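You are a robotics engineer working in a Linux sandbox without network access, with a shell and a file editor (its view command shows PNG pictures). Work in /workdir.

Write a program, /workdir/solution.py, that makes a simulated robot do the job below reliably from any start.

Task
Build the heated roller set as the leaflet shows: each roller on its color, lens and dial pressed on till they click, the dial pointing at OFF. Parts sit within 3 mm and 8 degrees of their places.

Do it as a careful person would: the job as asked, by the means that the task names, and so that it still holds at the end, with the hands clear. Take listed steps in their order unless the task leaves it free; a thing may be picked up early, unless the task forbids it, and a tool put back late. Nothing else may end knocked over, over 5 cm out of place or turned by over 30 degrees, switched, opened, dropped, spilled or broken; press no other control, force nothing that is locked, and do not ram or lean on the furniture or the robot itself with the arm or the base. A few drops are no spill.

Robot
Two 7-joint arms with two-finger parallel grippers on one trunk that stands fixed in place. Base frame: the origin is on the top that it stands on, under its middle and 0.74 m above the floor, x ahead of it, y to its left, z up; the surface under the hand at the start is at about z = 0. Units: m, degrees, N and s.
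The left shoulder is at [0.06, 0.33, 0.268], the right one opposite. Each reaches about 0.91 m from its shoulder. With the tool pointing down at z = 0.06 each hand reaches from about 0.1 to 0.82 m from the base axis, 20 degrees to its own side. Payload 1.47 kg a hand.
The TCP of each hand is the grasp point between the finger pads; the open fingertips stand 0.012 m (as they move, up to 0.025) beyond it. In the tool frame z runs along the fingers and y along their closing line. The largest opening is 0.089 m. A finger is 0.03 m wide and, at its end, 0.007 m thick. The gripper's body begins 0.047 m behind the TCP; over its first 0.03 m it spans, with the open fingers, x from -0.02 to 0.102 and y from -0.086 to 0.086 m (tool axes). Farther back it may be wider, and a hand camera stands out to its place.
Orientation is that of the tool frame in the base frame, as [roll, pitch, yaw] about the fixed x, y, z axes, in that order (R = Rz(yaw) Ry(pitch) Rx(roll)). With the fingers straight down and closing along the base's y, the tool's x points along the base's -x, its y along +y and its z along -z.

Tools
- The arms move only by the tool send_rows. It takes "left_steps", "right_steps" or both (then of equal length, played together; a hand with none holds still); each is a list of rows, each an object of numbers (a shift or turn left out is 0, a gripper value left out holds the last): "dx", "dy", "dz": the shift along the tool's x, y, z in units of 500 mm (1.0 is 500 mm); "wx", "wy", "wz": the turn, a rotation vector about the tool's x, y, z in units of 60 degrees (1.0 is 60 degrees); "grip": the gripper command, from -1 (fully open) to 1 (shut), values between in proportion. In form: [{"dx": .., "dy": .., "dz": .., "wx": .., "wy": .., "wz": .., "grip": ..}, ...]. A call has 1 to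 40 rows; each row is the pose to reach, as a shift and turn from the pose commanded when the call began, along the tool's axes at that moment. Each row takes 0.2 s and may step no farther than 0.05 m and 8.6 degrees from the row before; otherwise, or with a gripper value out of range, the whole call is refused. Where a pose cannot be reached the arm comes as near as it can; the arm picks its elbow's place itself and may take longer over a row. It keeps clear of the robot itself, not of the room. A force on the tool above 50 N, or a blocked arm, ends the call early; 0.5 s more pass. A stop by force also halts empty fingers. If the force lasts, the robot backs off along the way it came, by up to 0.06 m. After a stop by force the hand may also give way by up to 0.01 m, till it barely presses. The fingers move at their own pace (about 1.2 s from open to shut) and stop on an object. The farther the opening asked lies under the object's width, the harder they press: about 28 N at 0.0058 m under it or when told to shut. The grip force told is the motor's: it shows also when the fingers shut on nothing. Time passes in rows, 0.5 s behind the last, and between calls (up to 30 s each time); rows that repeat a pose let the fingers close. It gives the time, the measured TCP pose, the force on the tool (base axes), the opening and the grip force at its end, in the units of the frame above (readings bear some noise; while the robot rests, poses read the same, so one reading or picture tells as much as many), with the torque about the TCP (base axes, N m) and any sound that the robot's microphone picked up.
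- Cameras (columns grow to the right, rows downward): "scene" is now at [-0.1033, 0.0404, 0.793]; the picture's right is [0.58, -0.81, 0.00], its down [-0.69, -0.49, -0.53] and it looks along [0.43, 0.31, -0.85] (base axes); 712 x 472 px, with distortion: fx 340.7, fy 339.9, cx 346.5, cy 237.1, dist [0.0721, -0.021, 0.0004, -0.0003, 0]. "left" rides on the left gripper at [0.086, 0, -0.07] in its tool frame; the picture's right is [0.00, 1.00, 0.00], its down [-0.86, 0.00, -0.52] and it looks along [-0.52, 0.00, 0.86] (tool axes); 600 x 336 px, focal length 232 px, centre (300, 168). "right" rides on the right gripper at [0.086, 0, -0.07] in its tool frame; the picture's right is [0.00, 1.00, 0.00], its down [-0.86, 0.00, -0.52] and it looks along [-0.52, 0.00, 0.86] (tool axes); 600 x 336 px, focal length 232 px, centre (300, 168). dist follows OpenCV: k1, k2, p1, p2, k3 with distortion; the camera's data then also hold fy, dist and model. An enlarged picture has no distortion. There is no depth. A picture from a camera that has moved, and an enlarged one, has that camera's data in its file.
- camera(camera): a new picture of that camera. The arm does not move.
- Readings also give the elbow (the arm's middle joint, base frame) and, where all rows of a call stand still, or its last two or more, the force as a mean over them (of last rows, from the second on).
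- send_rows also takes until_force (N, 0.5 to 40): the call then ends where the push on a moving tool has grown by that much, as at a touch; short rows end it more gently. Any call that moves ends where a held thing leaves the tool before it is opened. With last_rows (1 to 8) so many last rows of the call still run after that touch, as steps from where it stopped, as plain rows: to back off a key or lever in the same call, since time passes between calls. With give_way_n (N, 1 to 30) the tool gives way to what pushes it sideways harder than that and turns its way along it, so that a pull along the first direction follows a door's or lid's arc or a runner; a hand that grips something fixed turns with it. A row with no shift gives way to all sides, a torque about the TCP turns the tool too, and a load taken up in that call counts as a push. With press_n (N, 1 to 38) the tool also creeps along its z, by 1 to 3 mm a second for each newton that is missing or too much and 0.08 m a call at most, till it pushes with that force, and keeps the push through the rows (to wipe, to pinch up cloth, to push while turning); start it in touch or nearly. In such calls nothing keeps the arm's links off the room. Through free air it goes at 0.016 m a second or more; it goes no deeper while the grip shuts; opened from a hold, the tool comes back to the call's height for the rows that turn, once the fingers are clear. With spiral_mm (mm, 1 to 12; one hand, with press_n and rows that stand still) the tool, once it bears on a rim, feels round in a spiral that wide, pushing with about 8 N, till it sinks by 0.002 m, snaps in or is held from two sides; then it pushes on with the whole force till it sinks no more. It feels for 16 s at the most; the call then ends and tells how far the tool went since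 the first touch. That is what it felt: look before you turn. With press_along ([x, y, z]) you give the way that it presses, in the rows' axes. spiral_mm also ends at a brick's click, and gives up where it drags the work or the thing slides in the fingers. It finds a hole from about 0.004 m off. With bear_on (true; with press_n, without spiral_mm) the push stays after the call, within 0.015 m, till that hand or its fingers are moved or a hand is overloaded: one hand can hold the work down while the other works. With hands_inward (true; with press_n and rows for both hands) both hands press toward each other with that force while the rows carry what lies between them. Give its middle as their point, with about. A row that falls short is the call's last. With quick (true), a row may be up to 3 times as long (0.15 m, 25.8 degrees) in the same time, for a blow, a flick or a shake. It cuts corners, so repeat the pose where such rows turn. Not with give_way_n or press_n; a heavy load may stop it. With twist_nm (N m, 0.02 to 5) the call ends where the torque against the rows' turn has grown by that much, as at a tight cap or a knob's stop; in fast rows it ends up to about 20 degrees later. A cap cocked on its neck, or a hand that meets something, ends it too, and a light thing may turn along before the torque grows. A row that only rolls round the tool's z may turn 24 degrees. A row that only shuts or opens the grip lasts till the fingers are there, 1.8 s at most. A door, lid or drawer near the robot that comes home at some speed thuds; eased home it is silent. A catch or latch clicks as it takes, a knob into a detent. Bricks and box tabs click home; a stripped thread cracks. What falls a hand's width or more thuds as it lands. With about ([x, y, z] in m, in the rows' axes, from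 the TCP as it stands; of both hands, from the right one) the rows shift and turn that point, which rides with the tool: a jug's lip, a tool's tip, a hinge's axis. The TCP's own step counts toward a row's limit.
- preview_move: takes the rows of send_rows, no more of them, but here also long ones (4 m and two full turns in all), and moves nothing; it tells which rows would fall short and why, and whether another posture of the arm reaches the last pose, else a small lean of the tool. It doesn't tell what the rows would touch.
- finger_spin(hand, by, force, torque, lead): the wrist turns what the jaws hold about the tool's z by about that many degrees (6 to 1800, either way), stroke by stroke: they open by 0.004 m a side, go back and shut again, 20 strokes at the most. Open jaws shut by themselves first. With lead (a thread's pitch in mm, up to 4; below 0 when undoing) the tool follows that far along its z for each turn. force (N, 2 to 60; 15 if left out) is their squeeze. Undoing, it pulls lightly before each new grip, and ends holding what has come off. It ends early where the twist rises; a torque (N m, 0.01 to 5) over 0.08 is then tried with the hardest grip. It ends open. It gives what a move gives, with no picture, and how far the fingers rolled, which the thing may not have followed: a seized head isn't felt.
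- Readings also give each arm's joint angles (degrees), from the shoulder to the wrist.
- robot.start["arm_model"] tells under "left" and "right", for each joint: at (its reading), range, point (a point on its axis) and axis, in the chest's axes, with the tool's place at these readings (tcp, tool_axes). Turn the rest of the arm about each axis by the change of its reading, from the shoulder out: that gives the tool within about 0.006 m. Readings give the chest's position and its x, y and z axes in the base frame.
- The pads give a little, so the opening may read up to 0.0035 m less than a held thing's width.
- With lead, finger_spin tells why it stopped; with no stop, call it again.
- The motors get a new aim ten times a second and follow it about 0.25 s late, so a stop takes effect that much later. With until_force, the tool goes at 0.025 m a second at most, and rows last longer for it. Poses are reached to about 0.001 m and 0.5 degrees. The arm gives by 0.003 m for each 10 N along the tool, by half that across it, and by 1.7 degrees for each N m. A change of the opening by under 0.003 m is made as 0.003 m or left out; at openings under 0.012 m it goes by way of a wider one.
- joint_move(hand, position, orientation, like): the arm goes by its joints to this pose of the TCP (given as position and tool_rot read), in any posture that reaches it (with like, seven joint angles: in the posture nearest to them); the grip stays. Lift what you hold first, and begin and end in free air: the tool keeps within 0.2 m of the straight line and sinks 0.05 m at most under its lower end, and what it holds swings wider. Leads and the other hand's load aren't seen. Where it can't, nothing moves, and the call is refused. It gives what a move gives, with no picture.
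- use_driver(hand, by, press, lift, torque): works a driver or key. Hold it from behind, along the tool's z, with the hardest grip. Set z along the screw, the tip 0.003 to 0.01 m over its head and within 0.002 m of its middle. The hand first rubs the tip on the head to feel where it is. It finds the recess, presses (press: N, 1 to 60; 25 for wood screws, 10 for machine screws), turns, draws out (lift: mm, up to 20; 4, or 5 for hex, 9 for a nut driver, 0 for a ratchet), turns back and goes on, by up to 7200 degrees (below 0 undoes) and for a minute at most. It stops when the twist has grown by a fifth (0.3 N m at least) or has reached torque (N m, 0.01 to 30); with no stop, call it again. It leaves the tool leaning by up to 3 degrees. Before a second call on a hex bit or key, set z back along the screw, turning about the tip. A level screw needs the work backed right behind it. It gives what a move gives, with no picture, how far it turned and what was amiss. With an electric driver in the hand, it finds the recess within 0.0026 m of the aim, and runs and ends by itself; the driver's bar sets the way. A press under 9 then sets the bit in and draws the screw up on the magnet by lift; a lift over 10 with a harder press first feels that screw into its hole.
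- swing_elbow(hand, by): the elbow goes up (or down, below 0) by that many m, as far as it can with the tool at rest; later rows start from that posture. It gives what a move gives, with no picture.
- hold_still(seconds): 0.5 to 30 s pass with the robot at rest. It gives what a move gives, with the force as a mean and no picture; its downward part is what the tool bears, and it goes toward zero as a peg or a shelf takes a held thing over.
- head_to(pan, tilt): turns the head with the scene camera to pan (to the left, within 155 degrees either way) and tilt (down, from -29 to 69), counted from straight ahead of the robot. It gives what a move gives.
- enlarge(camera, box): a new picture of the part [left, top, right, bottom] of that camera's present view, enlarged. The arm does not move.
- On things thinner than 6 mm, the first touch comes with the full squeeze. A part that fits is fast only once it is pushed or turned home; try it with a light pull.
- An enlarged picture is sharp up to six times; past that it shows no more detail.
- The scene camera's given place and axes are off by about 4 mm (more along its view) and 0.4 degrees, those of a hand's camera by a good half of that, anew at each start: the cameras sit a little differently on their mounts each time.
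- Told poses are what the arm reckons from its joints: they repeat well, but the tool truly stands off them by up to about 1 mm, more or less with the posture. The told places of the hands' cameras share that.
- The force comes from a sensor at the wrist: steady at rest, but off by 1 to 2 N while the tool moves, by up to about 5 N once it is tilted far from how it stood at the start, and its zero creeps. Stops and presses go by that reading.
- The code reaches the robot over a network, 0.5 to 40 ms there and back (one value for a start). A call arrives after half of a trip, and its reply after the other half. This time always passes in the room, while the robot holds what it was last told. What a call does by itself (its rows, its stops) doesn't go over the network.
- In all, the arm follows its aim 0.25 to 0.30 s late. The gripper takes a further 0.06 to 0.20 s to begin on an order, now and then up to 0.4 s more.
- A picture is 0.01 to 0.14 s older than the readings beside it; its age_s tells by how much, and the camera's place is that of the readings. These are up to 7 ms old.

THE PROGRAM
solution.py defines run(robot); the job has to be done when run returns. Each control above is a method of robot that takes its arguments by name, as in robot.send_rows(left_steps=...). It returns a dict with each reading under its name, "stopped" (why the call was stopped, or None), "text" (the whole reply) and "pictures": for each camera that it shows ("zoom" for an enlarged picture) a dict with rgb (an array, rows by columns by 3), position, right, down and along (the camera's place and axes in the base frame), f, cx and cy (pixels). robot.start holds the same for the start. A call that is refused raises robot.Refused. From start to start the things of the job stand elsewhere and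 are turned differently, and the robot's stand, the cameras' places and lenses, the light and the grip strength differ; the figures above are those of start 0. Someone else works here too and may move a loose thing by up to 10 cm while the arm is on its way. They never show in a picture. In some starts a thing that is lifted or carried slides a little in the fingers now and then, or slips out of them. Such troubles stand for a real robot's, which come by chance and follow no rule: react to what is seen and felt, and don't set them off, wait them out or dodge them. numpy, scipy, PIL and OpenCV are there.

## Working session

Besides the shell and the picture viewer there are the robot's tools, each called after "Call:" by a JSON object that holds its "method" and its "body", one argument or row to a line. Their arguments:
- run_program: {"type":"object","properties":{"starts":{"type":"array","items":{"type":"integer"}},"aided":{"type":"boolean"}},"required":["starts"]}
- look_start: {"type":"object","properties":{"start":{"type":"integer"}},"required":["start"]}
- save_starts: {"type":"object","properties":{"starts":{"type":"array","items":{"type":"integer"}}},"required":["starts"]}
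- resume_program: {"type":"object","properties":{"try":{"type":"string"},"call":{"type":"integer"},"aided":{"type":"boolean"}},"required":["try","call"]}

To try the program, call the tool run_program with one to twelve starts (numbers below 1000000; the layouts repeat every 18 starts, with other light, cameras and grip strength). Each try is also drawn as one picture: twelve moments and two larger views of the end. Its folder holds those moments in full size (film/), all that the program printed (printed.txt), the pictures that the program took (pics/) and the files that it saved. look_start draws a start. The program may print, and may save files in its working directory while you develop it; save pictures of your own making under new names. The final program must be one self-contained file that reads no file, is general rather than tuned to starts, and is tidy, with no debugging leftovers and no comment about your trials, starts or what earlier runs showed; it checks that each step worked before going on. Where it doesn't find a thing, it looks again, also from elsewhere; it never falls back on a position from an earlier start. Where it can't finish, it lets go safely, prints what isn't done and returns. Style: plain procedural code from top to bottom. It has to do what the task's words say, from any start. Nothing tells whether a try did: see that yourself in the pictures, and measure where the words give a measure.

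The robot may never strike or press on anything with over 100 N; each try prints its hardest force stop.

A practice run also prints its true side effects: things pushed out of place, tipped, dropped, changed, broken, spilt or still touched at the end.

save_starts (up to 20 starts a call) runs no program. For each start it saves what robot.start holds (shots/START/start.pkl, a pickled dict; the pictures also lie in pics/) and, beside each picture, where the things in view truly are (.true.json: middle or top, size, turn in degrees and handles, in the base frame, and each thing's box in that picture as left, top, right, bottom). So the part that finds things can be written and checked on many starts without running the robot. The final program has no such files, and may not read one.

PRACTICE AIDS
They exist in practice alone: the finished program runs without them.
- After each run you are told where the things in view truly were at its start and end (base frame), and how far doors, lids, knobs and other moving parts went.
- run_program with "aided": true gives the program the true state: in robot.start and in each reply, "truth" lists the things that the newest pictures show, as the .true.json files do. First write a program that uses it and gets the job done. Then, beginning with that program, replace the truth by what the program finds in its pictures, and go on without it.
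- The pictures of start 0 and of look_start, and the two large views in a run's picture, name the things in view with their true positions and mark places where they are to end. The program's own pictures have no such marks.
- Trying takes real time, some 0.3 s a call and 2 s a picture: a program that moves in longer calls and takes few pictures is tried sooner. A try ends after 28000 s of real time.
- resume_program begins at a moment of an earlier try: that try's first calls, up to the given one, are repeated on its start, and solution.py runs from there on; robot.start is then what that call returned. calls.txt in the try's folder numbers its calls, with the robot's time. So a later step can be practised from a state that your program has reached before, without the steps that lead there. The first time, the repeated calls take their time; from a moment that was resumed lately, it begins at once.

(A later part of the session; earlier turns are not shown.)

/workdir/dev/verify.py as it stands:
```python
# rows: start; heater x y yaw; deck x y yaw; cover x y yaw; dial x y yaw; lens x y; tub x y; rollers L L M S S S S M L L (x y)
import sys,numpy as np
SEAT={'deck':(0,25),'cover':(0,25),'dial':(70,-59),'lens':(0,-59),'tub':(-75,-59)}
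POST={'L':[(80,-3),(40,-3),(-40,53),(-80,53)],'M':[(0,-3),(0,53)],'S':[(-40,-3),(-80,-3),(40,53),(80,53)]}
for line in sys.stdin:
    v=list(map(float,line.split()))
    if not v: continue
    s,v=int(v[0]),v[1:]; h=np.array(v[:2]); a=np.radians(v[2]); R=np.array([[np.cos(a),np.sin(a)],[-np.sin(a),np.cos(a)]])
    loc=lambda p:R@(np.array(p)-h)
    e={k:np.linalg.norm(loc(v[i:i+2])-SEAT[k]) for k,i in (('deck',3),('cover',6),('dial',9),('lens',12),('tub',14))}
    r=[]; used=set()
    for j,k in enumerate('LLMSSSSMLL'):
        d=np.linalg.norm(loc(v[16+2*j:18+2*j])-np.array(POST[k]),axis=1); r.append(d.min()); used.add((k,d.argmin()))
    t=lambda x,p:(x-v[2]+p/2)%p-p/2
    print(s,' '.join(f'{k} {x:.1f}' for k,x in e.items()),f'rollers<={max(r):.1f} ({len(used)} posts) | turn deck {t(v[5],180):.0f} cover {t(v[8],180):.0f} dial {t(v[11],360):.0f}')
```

```bash
cd /workdir; python dev/verify.py <<'E'
127 295 325 -87 319 326 93 320 326 -88 239 252 -87 236 322 232 397 293 285 344 407 348 327 288 405 352 247 349 287 290 365 292 324 346 367 295 245
129 388 186 -92 413 185 -92 414 184 -92 327 118 -91 329 188 331 263 443 264 384 146 385 186 387 226 439 105 440 145 388 265 441 184 383 106 442 224
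131 366 269 -89 391 270 -89 393 269 -89 309 198 -93 307 268 306 343 365 229 419 310 420 271 421 231 363 309 421 190 361 349 364 270 365 190 418 350
133 365 227 -90 390 226 90 390 226 -90 306 157 -90 306 227 306 301 363 186 363 147 419 228 362 266 361 307 419 187 419 147 363 226 418 267 418 307
134 296 135 -87 321 137 -87 322 137 -87 241 62 -87 238 132 234 207 296 95 345 217 350 137 290 215 292 174 354 58 352 98 294 134 298 55 348 177
136 344 228 -92 369 227 -92 369 226 -92 282 160 -91 285 230 288 304 398 266 339 188 341 228 342 268 344 307 395 186 394 146 397 226 399 305 338 148
140 350 132 -94 375 129 86 376 129 -94 286 67 -95 291 136 297 211 345 92 406 168 347 132 400 87 353 212 396 48 350 172 402 128 409 208 342 52
141 365 274 -90 390 274 90 390 275 -90 306 204 -90 306 274 306 350 362 195 362 234 418 275 362 314 418 234 418 194 362 354 362 274 418 355 418 314
143 365 275 -90 390 275 -90 391 274 -90 306 205 -89 306 275 307 350 362 235 418 355 362 275 419 195 362 314 417 235 361 355 418 275 363 195 418 315
144 382 263 -91 408 263 -91 409 262 -91 322 194 -91 323 264 325 339 379 183 437 303 435 262 435 222 381 343 380 302 435 182 380 263 379 223 437 342
148 354 270 -91 379 270 -91 380 269 -91 294 201 -93 295 271 297 346 350 190 351 230 407 269 406 189 352 310 407 229 353 350 352 270 408 309 408 349
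150 402 270 -83 428 273 97 429 272 -83 353 193 -82 344 263 335 337 410 190 450 316 400 269 395 309 465 197 460 236 390 349 455 276 405 229 445 356
E
cmp solution.py final_045.py && echo same; for r in runs/045_*; do cmp $r/solution.py solution.py; done; cat src/90_run.py; sed -n 1,40p solution.py
```

```text
127 deck 1.0 cover 0.3 dial 0.7 lens 0.1 tub 0.2 rollers<=1.3 (10 posts) | turn deck 0 cover -1 dial 0
129 deck 0.1 cover 1.5 dial 0.4 lens 0.1 tub 0.7 rollers<=1.1 (10 posts) | turn deck 0 cover 0 dial 1
131 deck 0.6 cover 2.1 dial 0.8 lens 0.0 tub 0.3 rollers<=1.7 (10 posts) | turn deck 0 cover 0 dial -4
133 deck 1.0 cover 1.0 dial 0.0 lens 0.0 tub 1.0 rollers<=1.4 (10 posts) | turn deck 0 cover 0 dial 0
134 deck 0.7 cover 1.2 dial 0.3 lens 0.9 tub 0.9 rollers<=1.4 (10 posts) | turn deck 0 cover 0 dial 0
136 deck 0.1 cover 1.1 dial 0.6 lens 0.1 tub 1.1 rollers<=1.3 (10 posts) | turn deck 0 cover 0 dial 1
140 deck 1.3 cover 1.6 dial 0.8 lens 0.2 tub 0.6 rollers<=1.4 (10 posts) | turn deck 0 cover 0 dial -1
141 deck 0.0 cover 1.0 dial 0.0 lens 0.0 tub 1.0 rollers<=1.0 (10 posts) | turn deck 0 cover 0 dial 0
143 deck 0.0 cover 1.4 dial 0.0 lens 0.0 tub 1.0 rollers<=1.0 (10 posts) | turn deck 0 cover 0 dial 1
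144 deck 1.1 cover 2.1 dial 0.2 lens 0.0 tub 0.7 rollers<=1.6 (10 posts) | turn deck 0 cover 0 dial 0
148 deck 0.4 cover 1.2 dial 0.2 lens 0.0 tub 0.7 rollers<=1.0 (10 posts) | turn deck 0 cover 0 dial -2
150 deck 1.2 cover 2.4 dial 1.1 lens 0.6 tub 0.7 rollers<=1.4 (10 posts) | turn deck 0 cover 0 dial 1
same
# ---------------------------------------------------------------------------
# The job
# ---------------------------------------------------------------------------

def list_parts():
    """The heater, then the parts in the leaflet's order. Each has its `seat` in the heater's frame, its pose `T`
    (None while it is not known) and the `hand` that holds it. It is `due` once it has been brought to its seat,
    `fast` once it has been pressed home, and `askew` if it then does not look right. `misses` counts the troubles
    since it was last taken, and `moves` how often it was set down."""
    steps = [("heater", "heater", None), ("deck", "deck", (0, 25, 48))]
    steps += [(kind, f"{kind} roller", (x, y + 25, 52)) for kind in ROLLERS for x, y, size in POSTS if size == kind]
    steps += [("dial", "dial", (70, -59, 42)), ("lens", "lens", (0, -59, 35)), ("tub", "pin tub", (-75, -59, 32)),
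              ("cover", "cover", (0, 25, 42))]
    return [{"kind": kind, "name": name, "seat": pose(mm(place)) if place else None, "T": None, "hand": None,
             "seated": False, "due": False, "fast": False, "askew": False, "misses": 0, "moves": 0}
            for kind, name, place in steps]


def update_heater_model():
    """Seated rollers hide the heater's posts; the dots on their caps take their place as marks to measure it by."""
    rollers = [part for part in parts if part["seated"] and part["kind"] in ROLLERS]
    dots = [apply(part["seat"], MODELS[part["kind"]]["pieces"][0]) for part in rollers]
    MODELS["heater"]["pieces"] = heater_model()["pieces"] + dots


def let_go():
    """Put down whatever is still held, and lift the hands clear."""
    for part in parts:
        for way in (set_down, put_down_here):
            try:
                if part["hand"]:
                    way(part)
            except Trouble as trouble:
                print(trouble)
    withdraw()


def finish():
    """Seat all parts that are not seated yet, and tell how the job stands."""
    try:
        for part in parts[1:]:
            install(part)
            update_heater_model()
    except GiveUp as reason:
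        print("Stopped:", reason)
        let_go()
    missing = [part["name"] for part in parts[1:] if part["askew"] or not part["seated"]]
    print("Not done: " + ", ".join(missing) if missing else "The roller set is built.")


def run(robot):
    now.clear()
    room.clear()
    now.update({"robot": robot, "clicked": False, "busy hand": "left", "left way out": UP, "right way out": UP})
    forget_failures()
    parts[:] = list_parts()
    update_heater_model()
    note(robot.start)
    try:
        for hand in HANDS:
            calibrate(hand)
        survey()
    except (Trouble, GiveUp) as reason:
        print("Nothing is done:", reason)
    else:
        finish()
    dump()


"""Builds the heated roller set: deck, rollers, dial, lens, pin tub and cover, in the leaflet's order."""

import re
from itertools import pairwise

import cv2
import numpy as np
from numpy.linalg import inv, norm
from scipy.sparse.csgraph import dijkstra
from scipy.spatial.transform import Rotation

HANDS = ("left", "right")
OTHER = {"left": "right", "right": "left"}

now = {}      # the robot, its newest readings and where its hand cameras sit
room = {}     # fixed obstacles by name, each a list of solids
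parts = []    # what is known of each piece of the set


class Trouble(Exception):
    """A step did not work out; the message says what was seen or felt."""


class Refusal(Trouble):
    """The robot refused a call, and nothing moved."""


class GiveUp(Exception):
    """The job cannot be finished."""


# ---------------------------------------------------------------------------
# Poses (4 x 4 matrices; metres and degrees) and solids
# ---------------------------------------------------------------------------

def pose(p=(0, 0, 0), R=np.eye(3)):
    T = np.zeros(np.broadcast_shapes(np.shape(p)[:-1], np.shape(R)[:-2]) + (4, 4))
    T[..., :3, :3], T[..., :3, 3], T[..., 3, 3] = R, p, 1
    return T
```

View /workdir/runs/045_start127/film.png

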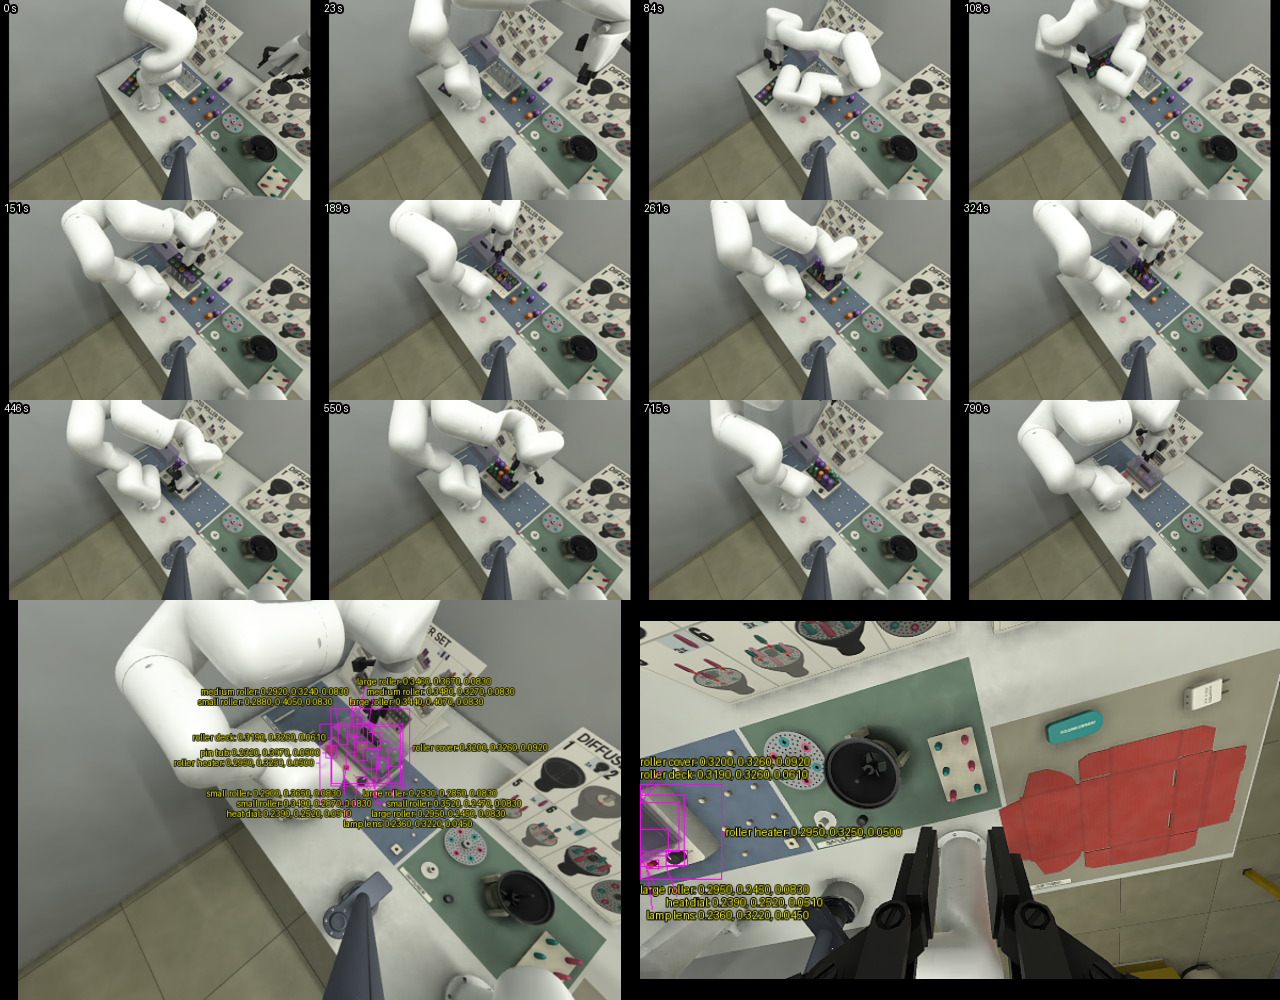

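```bash
cd /workdir; grep -nE "\bopen\(|\blog\(|dump|pickle|truth|twist\(|imwrite|np\.load|start [0-9]|TODO|debug" solution.py; python -m py_compile solution.py && echo compiles; cmp solution.py runs/045_start150/solution.py && echo "identical to the file that was run"; tail -22 solution.py
```

```text
965:    return np.exp((np.sum(weight * np.log(0.1 + 0.9 * share), 0) - 0.3) / (weight.sum(0) + 0.01) + 0.3 / len(seen))
compiles
identical to the file that was run
        print("Stopped:", reason)
        let_go()
    missing = [part["name"] for part in parts[1:] if part["askew"] or not part["seated"]]
    print("Not done: " + ", ".join(missing) if missing else "The roller set is built.")


def run(robot):
    now.clear()
    room.clear()
    now.update({"robot": robot, "clicked": False, "busy hand": "left", "left way out": UP, "right way out": UP})
    forget_failures()
    parts[:] = list_parts()
    update_heater_model()
    note(robot.start)
    try:
        for hand in HANDS:
            calibrate(hand)
        survey()
    except (Trouble, GiveUp) as reason:
        print("Nothing is done:", reason)
    else:
        finish()
```

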